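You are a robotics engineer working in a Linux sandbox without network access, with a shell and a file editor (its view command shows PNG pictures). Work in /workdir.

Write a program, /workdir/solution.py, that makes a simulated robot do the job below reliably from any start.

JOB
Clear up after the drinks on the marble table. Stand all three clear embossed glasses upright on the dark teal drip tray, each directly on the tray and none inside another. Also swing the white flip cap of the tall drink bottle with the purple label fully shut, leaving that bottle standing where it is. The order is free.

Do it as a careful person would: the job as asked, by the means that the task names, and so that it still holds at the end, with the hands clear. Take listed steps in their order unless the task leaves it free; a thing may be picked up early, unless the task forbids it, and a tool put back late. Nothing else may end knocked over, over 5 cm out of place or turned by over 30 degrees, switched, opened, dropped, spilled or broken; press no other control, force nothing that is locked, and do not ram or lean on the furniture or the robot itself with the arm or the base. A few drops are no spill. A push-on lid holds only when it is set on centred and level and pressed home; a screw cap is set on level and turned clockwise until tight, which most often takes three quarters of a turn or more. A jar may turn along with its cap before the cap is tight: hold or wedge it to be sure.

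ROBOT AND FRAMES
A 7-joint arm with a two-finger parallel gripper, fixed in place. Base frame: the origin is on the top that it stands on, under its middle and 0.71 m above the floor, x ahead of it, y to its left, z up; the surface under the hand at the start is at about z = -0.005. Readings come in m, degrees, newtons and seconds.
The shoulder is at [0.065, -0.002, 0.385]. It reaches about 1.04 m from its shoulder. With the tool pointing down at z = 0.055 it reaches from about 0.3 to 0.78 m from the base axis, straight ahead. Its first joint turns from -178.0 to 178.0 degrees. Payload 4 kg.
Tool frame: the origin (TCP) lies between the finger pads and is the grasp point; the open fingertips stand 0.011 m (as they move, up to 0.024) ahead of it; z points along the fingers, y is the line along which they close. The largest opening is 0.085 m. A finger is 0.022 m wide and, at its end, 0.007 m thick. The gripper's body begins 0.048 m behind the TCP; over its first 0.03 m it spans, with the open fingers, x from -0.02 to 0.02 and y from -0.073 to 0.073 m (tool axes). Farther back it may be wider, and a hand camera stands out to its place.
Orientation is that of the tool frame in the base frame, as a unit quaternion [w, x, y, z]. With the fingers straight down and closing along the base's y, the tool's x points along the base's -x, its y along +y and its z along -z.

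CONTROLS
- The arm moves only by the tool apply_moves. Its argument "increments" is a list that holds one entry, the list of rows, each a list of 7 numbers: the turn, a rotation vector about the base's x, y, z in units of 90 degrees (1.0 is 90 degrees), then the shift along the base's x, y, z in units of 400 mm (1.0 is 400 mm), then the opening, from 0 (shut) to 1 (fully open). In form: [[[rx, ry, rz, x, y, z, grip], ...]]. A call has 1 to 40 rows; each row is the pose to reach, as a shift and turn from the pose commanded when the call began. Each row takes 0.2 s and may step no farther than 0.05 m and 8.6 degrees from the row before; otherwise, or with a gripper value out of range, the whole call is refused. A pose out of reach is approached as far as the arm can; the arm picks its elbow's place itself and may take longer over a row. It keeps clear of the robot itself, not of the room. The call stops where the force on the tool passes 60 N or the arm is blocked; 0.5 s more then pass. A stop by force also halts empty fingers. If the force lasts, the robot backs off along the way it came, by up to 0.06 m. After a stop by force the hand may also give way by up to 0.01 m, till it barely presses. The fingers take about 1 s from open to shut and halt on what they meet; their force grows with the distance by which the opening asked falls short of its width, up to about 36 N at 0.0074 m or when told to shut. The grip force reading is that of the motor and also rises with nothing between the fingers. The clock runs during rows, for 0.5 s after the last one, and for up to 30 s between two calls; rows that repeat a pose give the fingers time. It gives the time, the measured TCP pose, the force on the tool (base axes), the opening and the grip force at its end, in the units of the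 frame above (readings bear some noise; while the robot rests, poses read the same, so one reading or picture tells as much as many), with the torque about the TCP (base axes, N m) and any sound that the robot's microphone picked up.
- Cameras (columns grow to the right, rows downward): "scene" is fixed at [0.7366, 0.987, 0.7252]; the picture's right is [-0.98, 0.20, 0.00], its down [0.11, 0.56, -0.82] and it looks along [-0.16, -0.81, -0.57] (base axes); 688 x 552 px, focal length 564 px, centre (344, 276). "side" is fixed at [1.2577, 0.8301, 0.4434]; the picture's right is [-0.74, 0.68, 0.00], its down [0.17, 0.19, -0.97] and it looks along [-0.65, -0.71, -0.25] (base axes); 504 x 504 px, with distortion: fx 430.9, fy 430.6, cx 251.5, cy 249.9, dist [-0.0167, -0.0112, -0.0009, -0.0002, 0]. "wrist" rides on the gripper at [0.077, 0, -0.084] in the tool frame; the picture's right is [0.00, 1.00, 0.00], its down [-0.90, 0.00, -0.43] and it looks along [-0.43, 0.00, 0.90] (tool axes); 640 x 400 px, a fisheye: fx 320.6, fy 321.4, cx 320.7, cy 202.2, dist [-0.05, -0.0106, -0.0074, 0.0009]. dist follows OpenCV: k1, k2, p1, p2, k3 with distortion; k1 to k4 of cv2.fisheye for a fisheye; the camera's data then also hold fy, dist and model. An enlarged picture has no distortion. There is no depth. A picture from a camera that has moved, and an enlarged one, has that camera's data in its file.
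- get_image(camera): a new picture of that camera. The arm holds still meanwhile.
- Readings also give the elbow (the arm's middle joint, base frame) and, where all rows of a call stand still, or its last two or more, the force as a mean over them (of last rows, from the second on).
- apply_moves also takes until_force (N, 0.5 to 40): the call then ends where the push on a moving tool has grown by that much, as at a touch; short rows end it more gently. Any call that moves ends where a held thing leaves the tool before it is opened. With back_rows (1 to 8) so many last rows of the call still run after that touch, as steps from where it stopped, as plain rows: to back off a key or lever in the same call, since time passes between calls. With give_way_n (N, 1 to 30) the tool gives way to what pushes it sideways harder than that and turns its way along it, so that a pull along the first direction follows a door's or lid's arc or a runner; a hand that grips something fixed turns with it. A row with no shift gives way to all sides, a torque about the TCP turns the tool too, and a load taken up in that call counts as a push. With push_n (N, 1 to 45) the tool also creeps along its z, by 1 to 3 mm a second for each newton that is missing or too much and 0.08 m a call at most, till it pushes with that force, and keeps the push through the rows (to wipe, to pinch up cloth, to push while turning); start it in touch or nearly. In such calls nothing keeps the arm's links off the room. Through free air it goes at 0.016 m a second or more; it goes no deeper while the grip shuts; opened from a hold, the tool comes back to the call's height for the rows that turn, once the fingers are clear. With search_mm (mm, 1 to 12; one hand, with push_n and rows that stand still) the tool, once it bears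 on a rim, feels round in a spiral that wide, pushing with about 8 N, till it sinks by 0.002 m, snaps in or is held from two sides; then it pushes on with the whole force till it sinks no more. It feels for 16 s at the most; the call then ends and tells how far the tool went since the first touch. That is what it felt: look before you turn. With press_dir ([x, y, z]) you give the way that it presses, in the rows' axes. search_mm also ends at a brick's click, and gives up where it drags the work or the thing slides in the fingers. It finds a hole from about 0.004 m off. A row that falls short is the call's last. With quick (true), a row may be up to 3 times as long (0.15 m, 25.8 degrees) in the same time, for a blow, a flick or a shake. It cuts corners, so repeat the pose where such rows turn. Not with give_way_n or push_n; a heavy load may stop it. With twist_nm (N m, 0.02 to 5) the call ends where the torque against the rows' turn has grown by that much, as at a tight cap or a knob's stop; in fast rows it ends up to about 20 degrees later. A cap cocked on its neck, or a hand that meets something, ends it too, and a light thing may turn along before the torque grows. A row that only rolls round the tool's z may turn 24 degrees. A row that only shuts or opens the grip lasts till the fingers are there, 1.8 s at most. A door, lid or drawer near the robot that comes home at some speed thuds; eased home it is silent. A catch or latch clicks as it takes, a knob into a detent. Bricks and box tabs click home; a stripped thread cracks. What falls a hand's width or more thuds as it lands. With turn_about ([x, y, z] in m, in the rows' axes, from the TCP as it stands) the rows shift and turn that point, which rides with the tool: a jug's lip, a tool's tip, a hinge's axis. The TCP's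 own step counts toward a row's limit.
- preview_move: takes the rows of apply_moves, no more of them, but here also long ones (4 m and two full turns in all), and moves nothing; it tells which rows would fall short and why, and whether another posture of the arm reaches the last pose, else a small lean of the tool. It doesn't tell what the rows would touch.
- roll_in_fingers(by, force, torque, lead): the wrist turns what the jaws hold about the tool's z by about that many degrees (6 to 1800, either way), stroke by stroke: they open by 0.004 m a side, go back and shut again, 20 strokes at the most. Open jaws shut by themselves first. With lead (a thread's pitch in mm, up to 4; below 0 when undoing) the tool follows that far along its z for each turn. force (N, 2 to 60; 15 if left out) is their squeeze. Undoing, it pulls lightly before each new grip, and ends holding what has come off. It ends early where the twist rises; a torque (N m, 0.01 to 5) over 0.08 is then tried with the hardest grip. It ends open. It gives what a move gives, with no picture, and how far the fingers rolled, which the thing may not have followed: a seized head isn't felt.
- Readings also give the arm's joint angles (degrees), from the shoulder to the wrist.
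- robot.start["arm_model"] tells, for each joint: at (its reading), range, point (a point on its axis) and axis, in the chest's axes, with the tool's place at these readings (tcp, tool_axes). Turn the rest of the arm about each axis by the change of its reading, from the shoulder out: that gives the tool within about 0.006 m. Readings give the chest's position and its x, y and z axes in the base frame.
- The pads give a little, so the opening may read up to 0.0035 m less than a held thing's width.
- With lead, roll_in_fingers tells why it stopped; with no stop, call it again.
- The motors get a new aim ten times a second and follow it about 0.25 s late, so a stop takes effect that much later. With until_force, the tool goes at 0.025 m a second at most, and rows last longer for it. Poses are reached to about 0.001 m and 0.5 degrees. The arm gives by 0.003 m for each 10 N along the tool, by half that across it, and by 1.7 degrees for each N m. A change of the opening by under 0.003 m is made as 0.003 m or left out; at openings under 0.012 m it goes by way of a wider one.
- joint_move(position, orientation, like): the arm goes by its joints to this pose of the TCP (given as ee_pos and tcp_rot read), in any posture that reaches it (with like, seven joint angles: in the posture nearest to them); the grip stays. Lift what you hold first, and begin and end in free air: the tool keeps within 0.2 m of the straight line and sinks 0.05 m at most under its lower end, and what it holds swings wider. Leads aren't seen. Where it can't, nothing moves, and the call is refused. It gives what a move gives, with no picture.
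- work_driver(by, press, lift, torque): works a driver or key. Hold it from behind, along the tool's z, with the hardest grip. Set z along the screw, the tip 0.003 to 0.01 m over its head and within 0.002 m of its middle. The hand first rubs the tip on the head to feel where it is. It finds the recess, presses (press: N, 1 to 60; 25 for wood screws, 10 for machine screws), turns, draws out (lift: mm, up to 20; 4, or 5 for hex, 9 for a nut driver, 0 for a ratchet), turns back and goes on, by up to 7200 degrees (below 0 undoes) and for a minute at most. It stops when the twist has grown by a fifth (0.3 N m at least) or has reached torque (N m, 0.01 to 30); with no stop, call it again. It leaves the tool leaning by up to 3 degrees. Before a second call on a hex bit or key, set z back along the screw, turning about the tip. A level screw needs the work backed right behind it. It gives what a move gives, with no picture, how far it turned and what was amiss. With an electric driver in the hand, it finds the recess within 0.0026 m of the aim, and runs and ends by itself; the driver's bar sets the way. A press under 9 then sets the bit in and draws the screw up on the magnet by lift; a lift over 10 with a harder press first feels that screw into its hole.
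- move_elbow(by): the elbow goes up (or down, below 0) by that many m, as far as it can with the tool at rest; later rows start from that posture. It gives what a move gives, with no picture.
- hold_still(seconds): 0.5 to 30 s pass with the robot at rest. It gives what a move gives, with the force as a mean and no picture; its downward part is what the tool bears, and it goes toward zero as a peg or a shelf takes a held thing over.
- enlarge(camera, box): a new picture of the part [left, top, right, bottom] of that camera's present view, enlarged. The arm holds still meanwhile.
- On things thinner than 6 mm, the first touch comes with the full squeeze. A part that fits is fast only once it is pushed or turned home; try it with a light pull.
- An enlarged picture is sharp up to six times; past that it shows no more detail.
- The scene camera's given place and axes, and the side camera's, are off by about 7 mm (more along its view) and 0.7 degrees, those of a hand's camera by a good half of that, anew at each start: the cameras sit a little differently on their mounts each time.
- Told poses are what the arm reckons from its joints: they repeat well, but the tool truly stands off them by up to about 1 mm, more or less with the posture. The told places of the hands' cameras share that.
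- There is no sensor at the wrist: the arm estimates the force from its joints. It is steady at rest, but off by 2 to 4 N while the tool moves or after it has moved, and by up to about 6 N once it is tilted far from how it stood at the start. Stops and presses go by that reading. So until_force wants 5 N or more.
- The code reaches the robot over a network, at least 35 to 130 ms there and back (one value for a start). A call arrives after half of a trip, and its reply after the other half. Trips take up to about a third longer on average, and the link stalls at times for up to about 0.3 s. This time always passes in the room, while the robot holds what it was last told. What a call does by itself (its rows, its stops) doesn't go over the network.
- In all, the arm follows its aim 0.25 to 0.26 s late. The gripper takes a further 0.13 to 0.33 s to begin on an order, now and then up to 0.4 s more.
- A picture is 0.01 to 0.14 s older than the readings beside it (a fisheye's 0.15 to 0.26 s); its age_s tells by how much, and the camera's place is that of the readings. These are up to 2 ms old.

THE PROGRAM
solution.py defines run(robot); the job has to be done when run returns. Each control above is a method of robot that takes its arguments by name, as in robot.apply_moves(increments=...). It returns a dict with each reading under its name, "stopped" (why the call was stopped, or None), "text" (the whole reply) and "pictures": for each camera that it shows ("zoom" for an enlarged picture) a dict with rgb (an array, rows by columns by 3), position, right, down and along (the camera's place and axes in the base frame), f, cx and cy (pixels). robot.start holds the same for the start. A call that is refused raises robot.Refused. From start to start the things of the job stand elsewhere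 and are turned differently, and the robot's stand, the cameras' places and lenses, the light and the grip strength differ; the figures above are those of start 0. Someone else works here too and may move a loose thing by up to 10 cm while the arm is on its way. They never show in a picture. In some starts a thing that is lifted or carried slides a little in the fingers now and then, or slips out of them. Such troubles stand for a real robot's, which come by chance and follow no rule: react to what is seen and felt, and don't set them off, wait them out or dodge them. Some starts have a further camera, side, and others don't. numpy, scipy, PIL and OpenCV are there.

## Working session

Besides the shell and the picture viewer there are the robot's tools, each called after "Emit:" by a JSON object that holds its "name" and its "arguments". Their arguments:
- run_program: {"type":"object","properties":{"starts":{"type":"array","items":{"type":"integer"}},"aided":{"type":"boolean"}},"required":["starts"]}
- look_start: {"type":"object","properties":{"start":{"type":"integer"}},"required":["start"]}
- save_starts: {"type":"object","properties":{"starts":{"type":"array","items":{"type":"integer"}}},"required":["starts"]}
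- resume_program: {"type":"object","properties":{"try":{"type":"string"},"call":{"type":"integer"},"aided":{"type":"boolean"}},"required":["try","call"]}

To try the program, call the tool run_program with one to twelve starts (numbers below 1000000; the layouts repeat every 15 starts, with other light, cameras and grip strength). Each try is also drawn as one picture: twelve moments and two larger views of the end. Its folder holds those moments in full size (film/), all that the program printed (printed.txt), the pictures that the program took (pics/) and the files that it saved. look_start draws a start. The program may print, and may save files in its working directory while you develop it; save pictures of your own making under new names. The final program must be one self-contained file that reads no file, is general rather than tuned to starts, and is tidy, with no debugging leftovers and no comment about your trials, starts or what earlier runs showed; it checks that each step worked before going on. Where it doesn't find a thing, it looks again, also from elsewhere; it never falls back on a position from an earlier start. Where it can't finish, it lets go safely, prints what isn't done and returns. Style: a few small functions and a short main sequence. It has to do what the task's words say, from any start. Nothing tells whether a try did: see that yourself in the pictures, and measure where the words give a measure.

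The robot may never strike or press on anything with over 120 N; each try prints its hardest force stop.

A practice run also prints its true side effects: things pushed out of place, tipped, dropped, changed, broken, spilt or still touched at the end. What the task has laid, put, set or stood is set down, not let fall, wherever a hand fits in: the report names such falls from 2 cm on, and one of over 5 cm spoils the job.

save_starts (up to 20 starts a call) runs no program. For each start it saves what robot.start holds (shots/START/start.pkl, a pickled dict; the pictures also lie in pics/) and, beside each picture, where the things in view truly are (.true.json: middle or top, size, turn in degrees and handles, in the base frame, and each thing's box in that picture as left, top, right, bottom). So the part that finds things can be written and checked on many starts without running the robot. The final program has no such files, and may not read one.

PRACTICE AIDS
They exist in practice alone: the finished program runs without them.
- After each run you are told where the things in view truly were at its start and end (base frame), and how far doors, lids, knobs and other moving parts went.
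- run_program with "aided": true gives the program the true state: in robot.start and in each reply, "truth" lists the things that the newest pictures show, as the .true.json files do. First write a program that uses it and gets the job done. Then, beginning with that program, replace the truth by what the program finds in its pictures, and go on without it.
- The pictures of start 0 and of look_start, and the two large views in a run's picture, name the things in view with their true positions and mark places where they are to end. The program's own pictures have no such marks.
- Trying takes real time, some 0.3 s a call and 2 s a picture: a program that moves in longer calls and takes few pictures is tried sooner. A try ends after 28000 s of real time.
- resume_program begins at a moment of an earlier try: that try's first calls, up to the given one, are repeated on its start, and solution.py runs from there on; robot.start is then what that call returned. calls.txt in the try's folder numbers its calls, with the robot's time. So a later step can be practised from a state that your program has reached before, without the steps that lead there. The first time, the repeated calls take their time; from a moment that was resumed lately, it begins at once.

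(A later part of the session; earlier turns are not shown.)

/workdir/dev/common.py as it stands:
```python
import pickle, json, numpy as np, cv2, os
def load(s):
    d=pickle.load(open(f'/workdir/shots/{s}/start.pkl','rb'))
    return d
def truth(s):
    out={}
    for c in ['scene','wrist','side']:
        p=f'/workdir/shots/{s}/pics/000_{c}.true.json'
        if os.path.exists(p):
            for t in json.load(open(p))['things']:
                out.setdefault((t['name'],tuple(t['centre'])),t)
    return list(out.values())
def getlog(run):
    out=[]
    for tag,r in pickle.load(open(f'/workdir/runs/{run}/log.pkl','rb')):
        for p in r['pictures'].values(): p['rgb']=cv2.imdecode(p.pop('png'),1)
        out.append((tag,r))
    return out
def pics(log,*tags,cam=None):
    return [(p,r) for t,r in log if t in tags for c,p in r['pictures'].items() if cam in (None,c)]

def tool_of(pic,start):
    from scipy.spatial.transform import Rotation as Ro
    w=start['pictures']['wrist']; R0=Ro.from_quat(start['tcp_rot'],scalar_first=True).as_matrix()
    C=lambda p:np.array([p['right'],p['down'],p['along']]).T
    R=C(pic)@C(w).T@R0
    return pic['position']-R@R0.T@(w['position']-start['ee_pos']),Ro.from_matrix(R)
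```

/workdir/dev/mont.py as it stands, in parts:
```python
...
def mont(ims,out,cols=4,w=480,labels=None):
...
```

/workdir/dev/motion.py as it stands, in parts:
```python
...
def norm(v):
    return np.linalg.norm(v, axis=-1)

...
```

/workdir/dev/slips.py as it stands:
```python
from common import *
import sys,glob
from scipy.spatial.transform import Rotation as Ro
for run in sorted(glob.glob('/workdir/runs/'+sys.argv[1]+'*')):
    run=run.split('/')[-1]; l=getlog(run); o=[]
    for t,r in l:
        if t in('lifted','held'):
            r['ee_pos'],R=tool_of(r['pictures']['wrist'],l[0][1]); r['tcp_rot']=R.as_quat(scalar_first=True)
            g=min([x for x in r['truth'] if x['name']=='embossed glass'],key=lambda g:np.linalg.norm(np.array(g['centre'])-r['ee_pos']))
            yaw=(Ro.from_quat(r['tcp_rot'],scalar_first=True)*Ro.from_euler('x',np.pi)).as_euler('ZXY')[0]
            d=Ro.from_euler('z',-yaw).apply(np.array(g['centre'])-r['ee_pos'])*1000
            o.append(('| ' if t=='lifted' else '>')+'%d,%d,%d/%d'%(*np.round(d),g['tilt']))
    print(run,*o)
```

Emit:
{"name": "run_program", "arguments": {"starts": [9,10,11,12,13,15,16,17,19,21,23,27], "aided": true}}

```text
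start 9: the program ran to its end; ended at 137 s after 98 calls; force stops 0; side effects: none; picture: runs/009_start9/film.png
truly, at the start (base frame, m): embossed glass middle [0.621, 0.321, 0.045], turned -62.0 degrees; drip tray middle [0.325, 0.182, 0.0], turned 4.0 degrees; embossed glass middle [0.716, 0.033, 0.045], turned -65.0 degrees; embossed glass middle [0.816, 0.245, 0.045], turned -142.0 degrees; bottle flip cap middle [0.942, -0.103, 0.203], turned to 128.0 degrees (shut 0.0, open 150.0); tea box flap middle [0.448, -0.357, 0.271], turned to 79.9 degrees (shut 0.0, open 160.0); folded paper middle [0.383, -0.168, -0.001], its own corners [[0.31, -0.131, -0.007], [0.391, -0.201, -0.007], [0.416, -0.156, -0.007], [0.313, -0.126, -0.007]], 100% lying open; glass rack middle [0.655, -0.201, 0.107], turned -136.0 degrees; folded paper middle [0.257, -0.152, -0.002], its own corners [[0.302, -0.108, 0.006], [0.207, -0.192, -0.007], [0.212, -0.197, -0.007], [0.306, -0.112, 0.006]], 100% lying open
truly, at the end (base frame, m): embossed glass middle [0.246, 0.207, 0.048], turned -45.0 degrees; drip tray middle [0.325, 0.182, 0.0], turned 4.0 degrees; embossed glass middle [0.327, 0.153, 0.048], turned -38.0 degrees; embossed glass middle [0.398, 0.218, 0.048], turned -80.0 degrees; bottle flip cap middle [0.971, -0.075, 0.204], turned to -0.0 degrees (shut 0.0, open 150.0)
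truly, parts that move: bottle flip cap turns from 0 (shut) to 150 (open) degrees: 128 at the start, -0 to 128 on the way, -0 at the end; tea box flap turns from 0 (shut) to 160 (open) degrees: 79.9 at the start, 79.9 to 79.9 on the way, 79.9 at the end; middle table drawer slides from 0 (shut) to 440 (open) mm: 0 at the start, 0 to 0 on the way, 0 at the end; left table drawer slides from 0 (shut) to 440 (open) mm: 0 at the start, 0 to 0 on the way, 0 at the end

start 10: the program ran to its end; ended at 171 s after 123 calls; force stops 0; side effects: none; picture: runs/009_start10/film.png
truly, at the start (base frame, m): embossed glass middle [0.663, 0.501, 0.051], turned 71.0 degrees; drip tray middle [0.348, 0.156, 0.007], turned 0.0 degrees; embossed glass middle [0.657, 0.162, 0.051], turned 50.0 degrees; embossed glass middle [0.806, 0.173, 0.051], turned 70.0 degrees; bottle flip cap middle [0.948, -0.088, 0.209], turned to 128.0 degrees (shut 0.0, open 150.0); tea box flap middle [0.454, -0.342, 0.277], turned to 79.9 degrees (shut 0.0, open 160.0); tall tea box middle [0.451, -0.37, 0.122], turned -98.0 degrees; shopping bag middle [0.391, -0.384, 0.078]; wafer box middle [0.382, -0.429, 0.076], turned -136.0 degrees; cracker box middle [0.336, -0.467, 0.066], turned -136.0 degrees; glass rack middle [0.662, -0.186, 0.114], turned -136.0 degrees; folded paper middle [0.389, -0.152, 0.005], its own corners [[0.316, -0.116, -0.001], [0.397, -0.186, -0.001], [0.422, -0.141, -0.001], [0.319, -0.111, 0.0]], 100% lying open; folded paper middle [0.293, -0.272, 0.004], its own corners [[0.349, -0.228, 0.01], [0.233, -0.311, 0.0], [0.238, -0.317, 0.0], [0.352, -0.233, 0.01]], 100% lying open; folded paper middle [0.285, -0.203, 0.007], its own corners [[0.249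, -0.153, 0.005], [0.286, -0.239, 0.004], [0.317, -0.219, 0.002], [0.254, -0.15, 0.005]], 100% lying open; folded paper middle [0.275, -0.241, 0.002], its own corners [[0.333, -0.202, -0.001], [0.232, -0.247, -0.001], [0.25, -0.276, -0.001], [0.336, -0.207, -0.001]], 100% lying open; folded paper middle [0.245, -0.241, 0.01], its own corners [[0.196, -0.198, 0.01], [0.29, -0.288, 0.012], [0.295, -0.283, 0.011], [0.2, -0.194, 0.01]], 100% lying open
truly, at the end (base frame, m): embossed glass middle [0.423, 0.187, 0.054], turned 63.0 degrees; drip tray middle [0.348, 0.156, 0.007], turned 0.0 degrees; embossed glass middle [0.272, 0.187, 0.054], turned 75.0 degrees; embossed glass middle [0.349, 0.127, 0.054], turned 75.0 degrees; bottle flip cap middle [0.978, -0.059, 0.21], turned to -0.0 degrees (shut 0.0, open 150.0); folded paper middle [0.263, -0.137, 0.005], its own corners [[0.308, -0.093, 0.012], [0.214, -0.177, 0.0], [0.218, -0.182, -0.001], [0.312, -0.097, 0.012]], 100% lying open
truly, parts that move: bottle flip cap turns from 0 (shut) to 150 (open) degrees: 128 at the start, -0 to 128 on the way, -0 at the end; tea box flap turns from 0 (shut) to 160 (open) degrees: 79.9 at the start, 79.9 to 79.9 on the way, 79.9 at the end; middle table drawer slides from 0 (shut) to 440 (open) mm: 0 at the start, 0 to 0 on the way, 0 at the end; left table drawer slides from 0 (shut) to 440 (open) mm: 0 at the start, 0 to 0 on the way, 0 at the end

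start 11: the program ran to its end; ended at 138 s after 91 calls; force stops 0; side effects: none; picture: runs/009_start11/film.png
truly, at the start (base frame, m): embossed glass middle [0.327, 0.124, 0.046], turned -68.0 degrees; drip tray middle [0.114, -0.341, 0.001], turned 73.0 degrees; embossed glass middle [0.512, 0.098, 0.046], turned 125.0 degrees; embossed glass middle [0.35, 0.27, 0.046], turned -115.0 degrees; bottle flip cap middle [0.757, -0.037, 0.204], turned to 128.0 degrees (shut 0.0, open 150.0); hair tie packet middle [0.568, 0.268, 0.002]
truly, at the end (base frame, m): embossed glass middle [0.121, -0.421, 0.049], turned -173.0 degrees; drip tray middle [0.114, -0.341, 0.001], turned 73.0 degrees; embossed glass middle [0.086, -0.333, 0.049], turned 27.0 degrees; embossed glass middle [0.163, -0.277, 0.049], turned 132.0 degrees; bottle flip cap middle [0.759, 0.004, 0.205], turned to -0.0 degrees (shut 0.0, open 150.0); folded paper middle [0.294, -0.543, -0.001], its own corners [[0.297, -0.48, 0.007], [0.285, -0.606, -0.006], [0.292, -0.606, -0.006], [0.302, -0.48, 0.007]], 100% lying open; folded paper middle [0.396, -0.468, 0.0], its own corners [[0.318, -0.491, -0.006], [0.425, -0.487, -0.006], [0.411, -0.437, -0.006], [0.316, -0.486, -0.006]], 100% lying open
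truly, parts that move: bottle flip cap turns from 0 (shut) to 150 (open) degrees: 128 at the start, -0 to 128 on the way, -0 at the end; tea box flap turns from 0 (shut) to 160 (open) degrees: 79.9 at the start, 79.9 to 79.9 on the way, 79.9 at the end

start 12: the program ran to its end; ended at 132 s after 91 calls; force stops 0; side effects: none; picture: runs/009_start12/film.png
truly, at the start (base frame, m): embossed glass middle [0.587, 0.01, 0.046], turned -150.0 degrees; drip tray middle [0.354, 0.139, 0.001], turned -98.0 degrees; embossed glass middle [0.744, -0.075, 0.046], turned -60.0 degrees; embossed glass middle [0.636, 0.288, 0.046], turned 15.0 degrees; bottle flip cap middle [0.81, -0.236, 0.203], turned to 128.0 degrees (shut 0.0, open 150.0)
truly, at the end (base frame, m): embossed glass middle [0.325, 0.145, 0.048], turned -121.0 degrees; drip tray middle [0.354, 0.139, 0.001], turned -98.0 degrees; embossed glass middle [0.395, 0.21, 0.048], turned -24.0 degrees; embossed glass middle [0.375, 0.06, 0.048], turned -1.0 degrees; bottle flip cap middle [0.84, -0.208, 0.205], turned to -0.0 degrees (shut 0.0, open 150.0)
truly, parts that move: bottle flip cap turns from 0 (shut) to 150 (open) degrees: 128 at the start, -0 to 128 on the way, -0 at the end; tea box flap turns from 0 (shut) to 160 (open) degrees: 79.9 at the start, 79.9 to 79.9 on the way, 79.9 at the end

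start 13: the program ran to its end; ended at 148 s after 107 calls; force stops 0; side effects: none; picture: runs/009_start13/film.png
truly, at the start (base frame, m): embossed glass middle [0.113, 0.786, 0.051], turned 126.0 degrees; drip tray middle [0.213, 0.266, 0.006], turned -86.0 degrees; embossed glass middle [0.416, 0.523, 0.051], turned 96.0 degrees; embossed glass middle [0.305, 0.5, 0.051], turned -112.0 degrees; bottle flip cap middle [0.712, 0.565, 0.209], turned to 128.0 degrees (shut 0.0, open 150.0)
truly, at the end (base frame, m): embossed glass middle [0.238, 0.346, 0.054], turned 113.0 degrees; drip tray middle [0.213, 0.266, 0.006], turned -86.0 degrees; embossed glass middle [0.184, 0.264, 0.054], turned 104.0 degrees; embossed glass middle [0.248, 0.192, 0.054], turned -133.0 degrees; bottle flip cap middle [0.71, 0.606, 0.21], turned to -0.0 degrees (shut 0.0, open 150.0); folded paper middle [0.394, 0.101, 0.005], its own corners [[0.319, 0.07, -0.001], [0.425, 0.085, -0.001], [0.407, 0.134, -0.001], [0.317, 0.075, -0.001]], 100% lying open; folded paper middle [0.3, 0.016, 0.004], its own corners [[0.297, 0.079, 0.012], [0.297, -0.047, -0.001], [0.305, -0.047, -0.001], [0.302, 0.079, 0.012]], 100% lying open; tea box flap middle [0.58, 0.026, 0.277], turned to 79.9 degrees (shut 0.0, open 160.0)
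truly, parts that move: bottle flip cap turns from 0 (shut) to 150 (open) degrees: 128 at the start, -0 to 128 on the way, -0 at the end; tea box flap turns from 0 (shut) to 160 (open) degrees: 79.9 at the start, 79.9 to 79.9 on the way, 79.9 at the end; left table drawer slides from 0 (shut) to 440 (open) mm: 0 at the start, 0 to 0 on the way, 0 at the end

start 15: the program ran to its end; ended at 147 s after 107 calls; force stops 0; side effects: none; picture: runs/009_start15/film.png
truly, at the start (base frame, m): embossed glass middle [0.524, 0.355, 0.047], turned -83.0 degrees; drip tray middle [0.305, 0.212, 0.003], turned -149.0 degrees; embossed glass middle [0.732, 0.45, 0.047], turned -131.0 degrees; embossed glass middle [0.784, 0.214, 0.047], turned -89.0 degrees; bottle flip cap middle [0.96, -0.007, 0.205], turned to 128.0 degrees (shut 0.0, open 150.0)
truly, at the end (base frame, m): embossed glass middle [0.225, 0.2, 0.05], turned -70.0 degrees; drip tray middle [0.305, 0.212, 0.003], turned -149.0 degrees; embossed glass middle [0.355, 0.279, 0.05], turned -129.0 degrees; embossed glass middle [0.321, 0.187, 0.05], turned 10.0 degrees; bottle flip cap middle [0.986, 0.025, 0.206], turned to -0.0 degrees (shut 0.0, open 150.0)
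truly, parts that move: bottle flip cap turns from 0 (shut) to 150 (open) degrees: 128 at the start, -0 to 128 on the way, -0 at the end; tea box flap turns from 0 (shut) to 160 (open) degrees: 79.9 at the start, 79.9 to 79.9 on the way, 79.9 at the end; left table drawer slides from 0 (shut) to 440 (open) mm: 0 at the start, 0 to 0 on the way, 0 at the end

start 16: the program ran to its end; ended at 123 s after 91 calls; force stops 0; side effects: none; picture: runs/009_start16/film.png
truly, at the start (base frame, m): embossed glass middle [0.491, 0.221, 0.05], turned 125.0 degrees; drip tray middle [0.373, 0.021, 0.005], turned 80.0 degrees; embossed glass middle [0.737, 0.028, 0.05], turned -153.0 degrees; embossed glass middle [0.718, 0.253, 0.05], turned 122.0 degrees; bottle flip cap middle [0.907, -0.159, 0.208], turned to 128.0 degrees (shut 0.0, open 150.0)
truly, at the end (base frame, m): embossed glass middle [0.39, -0.058, 0.053], turned 89.0 degrees; drip tray middle [0.373, 0.021, 0.005], turned 80.0 degrees; embossed glass middle [0.344, 0.025, 0.053], turned -152.0 degrees; embossed glass middle [0.416, 0.092, 0.053], turned 134.0 degrees; bottle flip cap middle [0.936, -0.13, 0.209], turned to -0.0 degrees (shut 0.0, open 150.0); folded paper middle [0.349, -0.235, 0.004], its own corners [[0.276, -0.2, -0.002], [0.358, -0.269, -0.002], [0.382, -0.223, -0.002], [0.278, -0.195, -0.002]], 100% lying open; folded paper middle [0.223, -0.223, 0.003], its own corners [[0.268, -0.178, 0.011], [0.174, -0.263, -0.002], [0.179, -0.268, -0.002], [0.271, -0.182, 0.011]], 100% lying open; tea box flap middle [0.418, -0.423, 0.276], turned to 79.9 degrees (shut 0.0, open 160.0)
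truly, parts that move: bottle flip cap turns from 0 (shut) to 150 (open) degrees: 128 at the start, -0 to 128 on the way, -0 at the end; tea box flap turns from 0 (shut) to 160 (open) degrees: 79.9 at the start, 79.9 to 79.9 on the way, 79.9 at the end

start 17: the program ran to its end; ended at 159 s after 114 calls; force stops 0; side effects: none; picture: runs/009_start17/film.png
truly, at the start (base frame, m): embossed glass middle [0.57, 0.441, 0.046], turned 130.0 degrees; drip tray middle [0.332, 0.202, 0.001], turned 176.0 degrees; embossed glass middle [0.768, 0.217, 0.046], turned 122.0 degrees; embossed glass middle [0.902, 0.138, 0.046], turned -122.0 degrees; bottle flip cap middle [0.953, -0.031, 0.204], turned to 128.0 degrees (shut 0.0, open 150.0)
truly, at the end (base frame, m): embossed glass middle [0.26, 0.238, 0.049], turned 141.0 degrees; drip tray middle [0.332, 0.202, 0.001], turned 176.0 degrees; embossed glass middle [0.33, 0.172, 0.049], turned -178.0 degrees; embossed glass middle [0.41, 0.227, 0.049], turned -91.0 degrees; bottle flip cap middle [0.981, 0.0, 0.205], turned to -0.0 degrees (shut 0.0, open 150.0)
truly, parts that move: bottle flip cap turns from 0 (shut) to 150 (open) degrees: 128 at the start, -0 to 128 on the way, -0 at the end; tea box flap turns from 0 (shut) to 160 (open) degrees: 79.9 at the start, 79.9 to 79.9 on the way, 79.9 at the end

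start 19: the program ran to its end; ended at 125 s after 98 calls; force stops 0; side effects: none; picture: runs/009_start19/film.png
truly, at the start (base frame, m): embossed glass middle [0.327, 0.296, 0.051], turned -142.0 degrees; drip tray middle [0.379, 0.112, 0.007], turned 50.0 degrees; embossed glass middle [0.649, 0.08, 0.051], turned -30.0 degrees; embossed glass middle [0.559, 0.237, 0.051], turned -142.0 degrees; bottle flip cap middle [0.828, -0.116, 0.209], turned to 128.0 degrees (shut 0.0, open 150.0)
truly, at the end (base frame, m): embossed glass middle [0.354, 0.035, 0.054], turned 174.0 degrees; drip tray middle [0.379, 0.112, 0.007], turned 50.0 degrees; embossed glass middle [0.356, 0.13, 0.054], turned -16.0 degrees; embossed glass middle [0.451, 0.151, 0.054], turned -148.0 degrees; bottle flip cap middle [0.853, -0.084, 0.21], turned to -0.0 degrees (shut 0.0, open 150.0)
truly, parts that move: bottle flip cap turns from 0 (shut) to 150 (open) degrees: 128 at the start, -0 to 128 on the way, -0 at the end; tea box flap turns from 0 (shut) to 160 (open) degrees: 79.9 at the start, 79.9 to 79.9 on the way, 79.9 at the end

start 21: the program ran to its end; ended at 159 s after 107 calls; force stops 0; side effects: none; picture: runs/009_start21/film.png
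truly, at the start (base frame, m): embossed glass middle [0.675, 0.226, 0.051], turned 5.0 degrees; drip tray middle [0.356, 0.178, 0.006], turned -128.0 degrees; embossed glass middle [0.702, 0.382, 0.051], turned 126.0 degrees; embossed glass middle [0.811, 0.493, 0.051], turned -72.0 degrees; bottle flip cap middle [0.96, -0.022, 0.208], turned to 128.0 degrees (shut 0.0, open 150.0)
truly, at the end (base frame, m): embossed glass middle [0.332, 0.1, 0.053], turned 5.0 degrees; drip tray middle [0.356, 0.178, 0.006], turned -128.0 degrees; embossed glass middle [0.332, 0.195, 0.053], turned 70.0 degrees; embossed glass middle [0.427, 0.22, 0.053], turned -77.0 degrees; bottle flip cap middle [0.986, 0.01, 0.21], turned to -0.0 degrees (shut 0.0, open 150.0)
truly, parts that move: bottle flip cap turns from 0 (shut) to 150 (open) degrees: 128 at the start, -0 to 128 on the way, -0 at the end; tea box flap turns from 0 (shut) to 160 (open) degrees: 79.9 at the start, 79.9 to 79.9 on the way, 79.9 at the end; middle table drawer slides from 0 (shut) to 440 (open) mm: 0 at the start, 0 to 0 on the way, 0 at the end; left table drawer slides from 0 (shut) to 440 (open) mm: 0 at the start, 0 to 0 on the way, 0 at the end

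start 23: the program ran to its end; ended at 177 s after 123 calls; force stops 0; side effects: none; picture: runs/009_start23/film.png
truly, at the start (base frame, m): embossed glass middle [0.575, 0.249, 0.052], turned 68.0 degrees; drip tray middle [0.346, 0.167, 0.007], turned -140.0 degrees; embossed glass middle [0.879, 0.023, 0.052], turned -42.0 degrees; embossed glass middle [0.868, 0.193, 0.052], turned -26.0 degrees; bottle flip cap middle [0.954, -0.151, 0.21], turned to 128.0 degrees (shut 0.0, open 150.0)
truly, at the end (base frame, m): embossed glass middle [0.305, 0.096, 0.055], turned 65.0 degrees; drip tray middle [0.346, 0.167, 0.007], turned -140.0 degrees; embossed glass middle [0.423, 0.194, 0.055], turned -19.0 degrees; embossed glass middle [0.329, 0.189, 0.055], turned 6.0 degrees; bottle flip cap middle [0.985, -0.124, 0.211], turned to -0.0 degrees (shut 0.0, open 150.0)
truly, parts that move: bottle flip cap turns from 0 (shut) to 150 (open) degrees: 128 at the start, -0 to 128 on the way, -0 at the end; tea box flap turns from 0 (shut) to 160 (open) degrees: 79.9 at the start, 79.9 to 79.9 on the way, 79.9 at the end

start 27: the program ran to its end; ended at 129 s after 98 calls; force stops 0; side effects: none; picture: runs/009_start27/film.png
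truly, at the start (base frame, m): embossed glass middle [0.587, 0.01, 0.052], turned -150.0 degrees; drip tray middle [0.354, 0.139, 0.008], turned -98.0 degrees; embossed glass middle [0.744, -0.075, 0.052], turned -60.0 degrees; embossed glass middle [0.636, 0.288, 0.052], turned 15.0 degrees; bottle flip cap middle [0.81, -0.236, 0.21], turned to 128.0 degrees (shut 0.0, open 150.0); tea box flap middle [0.316, -0.49, 0.278], turned to 79.9 degrees (shut 0.0, open 160.0); glass rack middle [0.524, -0.334, 0.114], turned -136.0 degrees; tall tea box middle [0.312, -0.517, 0.123], turned -98.0 degrees; desiccant sachet middle [0.658, -0.233, 0.004]; empty cake cup middle [0.679, -0.185, 0.018], turned -131.0 degrees; folded paper middle [0.251, -0.3, 0.006], its own corners [[0.178, -0.263, 0.0], [0.259, -0.334, 0.0], [0.284, -0.288, 0.0], [0.181, -0.258, 0.0]], 100% lying open
truly, at the end (base frame, m): embossed glass middle [0.324, 0.144, 0.055], turned -117.0 degrees; drip tray middle [0.354, 0.139, 0.008], turned -98.0 degrees; embossed glass middle [0.396, 0.21, 0.055], turned -21.0 degrees; embossed glass middle [0.373, 0.061, 0.055], turned 0.0 degrees; bottle flip cap middle [0.84, -0.208, 0.211], turned to -0.0 degrees (shut 0.0, open 150.0)
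truly, parts that move: bottle flip cap turns from 0 (shut) to 150 (open) degrees: 128 at the start, -0 to 128 on the way, -0 at the end; tea box flap turns from 0 (shut) to 160 (open) degrees: 79.9 at the start, 79.9 to 79.9 on the way, 79.9 at the end
```

```bash
cd /workdir/dev; python3 slips.py 009; cd ..; grep -E "MOVED|blocked|borne|heard|DONE|left|touch" runs/009*/trace.txt | sed 's/runs.009_start//; s/.trace.txt//; s/\[.*gap [0-9.]* \[[^]]*\]//; s/np.float64//g' | cut -c1-170
```

```text
009_start10 | 0,39,-44/1 >0,39,-52/1 | 2,39,-42/2 >2,39,-43/2 | 0,38,-41/1 >0,39,-40/1 | 3,39,-42/2 >3,39,-42/3 | -1,39,-41/0 >0,39,-42/1
009_start11 | -1,38,-41/1 >-1,39,-41/1 | 0,39,-41/1 >0,39,-42/1 | -1,-40,-41/1 >0,-41,-40/2
009_start12 | 1,40,-41/1 >0,39,-43/1 | 0,39,-42/0 >0,39,-42/1 | 1,-38,-42/0 >0,-38,-43/0
009_start13 | -1,-38,-41/1 >0,-39,-45/1 | 1,-38,-45/1 >1,-39,-46/1 | 3,39,-43/2 >6,39,-44/5 | 1,39,-46/1 >1,39,-46/1
009_start15 | 0,40,-42/1 >0,39,-41/1 | -2,39,-41/1 >0,39,-40/1 | 4,40,-46/1 >3,40,-46/2 | 1,39,-41/1 >0,39,-41/1
009_start16 | 0,39,-42/1 >0,39,-42/1 | 0,-40,-41/1 >-1,-39,-42/1 | 0,39,-41/1 >0,38,-41/0
009_start17 | 0,39,-41/1 >0,39,-42/1 | -1,39,-42/1 >1,39,-42/1 | 4,-38,-48/2 >4,-39,-47/2 | 0,39,-42/0 >0,39,-42/1
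009_start19 | 0,38,-41/0 >0,39,-49/1 | 0,-39,-41/1 >0,-39,-41/1 | 0,38,-41/1 >0,38,-42/1
009_start21 | 0,38,-41/1 >-1,39,-41/1 | 0,-39,-42/1 >-1,-38,-46/0 | 3,38,-48/2 >3,39,-48/2 | 1,39,-41/1 >0,40,-41/1
009_start23 | 0,39,-44/1 >-1,40,-43/1 | 4,38,-43/2 >3,39,-43/2 | 1,-39,-41/1 >1,-39,-42/1 | 4,40,-45/2 >4,40,-46/2 | -1,40,-43/1 >-1,40,-43/1
009_start27 | 0,39,-42/1 >-1,39,-49/1 | -1,39,-42/1 >0,39,-45/1 | 0,-38,-42/1 >-1,-38,-42/0
009_start9 | 0,39,-42/1 >0,40,-44/1 | 0,39,-41/1 >0,39,-41/1 | 0,40,-40/1 >0,39,-40/1
10:borne -0.0011
10:   51.3  cap[0.963, -0.073, 0.2, -0.0] a touch in row 17; it went on from row 29 heard: click
10:DONE [(1.4), (1.0), (1.4)]
11:borne -0.0006
11:   49.5  cap[0.758, -0.016, 0.194, -0.0] a touch in row 12; it went on from row 29 heard: click
11:DONE [(1.5), (1.0), (1.9)]
12:borne -0.0011
12:   54.6  cap[0.825, -0.222, 0.194, -0.0] a touch in row 14; it went on from row 29 heard: click
12:DONE [(2.0), (0.7), (1.9)]
13:borne -0.0004
13:   51.5  cap[0.711, 0.586, 0.199, -0.0] a touch in row 16; it went on from row 29 heard: click
13:DONE [(2.1), (0.9), (0.4)]
15:borne -0.0004
15:   51.7  cap[0.973, 0.009, 0.195, -0.0] a touch in row 18; it went on from row 29 heard: click
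15:DONE [(1.5), (2.2), (0.9)]
16:borne -0.0003
16:   49.6  cap[0.922, -0.144, 0.198, -0.0] a touch in row 17; it went on from row 29 heard: click
16:DONE [(1.2), (1.3), (1.4)]
17:borne -0.0006
17:   51.0  cap[0.967, -0.015, 0.194, -0.0] a touch in row 18; it went on from row 29 heard: click
17:MOVED
17:DONE [(1.9), (0.1), (0.4)]
19:borne -0.0011
19:   47.7  cap[0.841, -0.1, 0.199, -0.0] a touch in row 14; it went on from row 29 heard: click
19:MOVED
19:DONE [(1.0), (1.3), (0.2)]
21:borne -0.0001
21:   53.4  cap[0.973, -0.006, 0.199, -0.0] a touch in row 17; it went on from row 29 heard: click
21:DONE [(0.9), (1.5), (0.8)]
23:borne -0.0004
23:   51.0  cap[0.969, -0.138, 0.2, -0.0] a touch in row 20; it went on from row 29 heard: click
23:DONE [(2.2), (1.2), (2.5)]
27:borne 0.0
27:   48.0  cap[0.825, -0.222, 0.2, -0.0] a touch in row 15; it went on from row 29 heard: click
27:MOVED
27:DONE [(0.9), (1.7), (1.4)]
9:borne -0.0008
9:   48.0  cap[0.957, -0.089, 0.193, -0.0] a touch in row 17; it went on from row 29 heard: click
9:MOVED
9:DONE [(1.2), (0.9), (1.1)]
```

```bash
cd /workdir/dev; cat >> common.py <<'E'
import glob
RUNS=[r.split('/')[-2] for r in sorted(glob.glob('/workdir/runs/00[569]*/log.pkl'))]
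def T(r,name): return [t for t in r['truth'] if t['name']==name]
def tglasses(r): return np.array([[*t['centre'][:2],t['centre'][2]-0.052] for t in T(r,'embossed glass')])
def ttray(r):
    t=T(r,'drip tray')[0]; return np.array([*t['centre'][:2],t['foot_top_z'][0],np.radians(t['yaw'])])
def tcap(r):
    t=T(r,'bottle flip cap')[0]; out=np.cross(t['axis'],[0,0,1.]); out/=np.linalg.norm(out)
    return np.array([*(np.array(t['pivot'])-0.0205*out-[0,0,0.2]),np.arctan2(out[1],out[0]),np.radians(t['now'])])
E
python3 -c "
from common import *; from mont import mont
ims=[];lab=[]
for run in ['009_start10','009_start11','009_start12','009_start13','009_start23']:
    l=getlog(run)
    ims+=[pics(l,'tray',cam='wrist')[-1][0]['rgb'][:300,170:470],pics(l,'tray',cam='zoom')[-1][0]['rgb'],pics(l,'cap',cam='zoom')[0][0]['rgb'],pics(l,'cap',cam='zoom')[1][0]['rgb'],pics(l,'pre')[0][0]['rgb'][:,100:500]]; lab+=[run]*5
mont([i[:,:,::-1] for i in ims],'m.jpg',5,360,lab)
"
```

```text
(no output)
```

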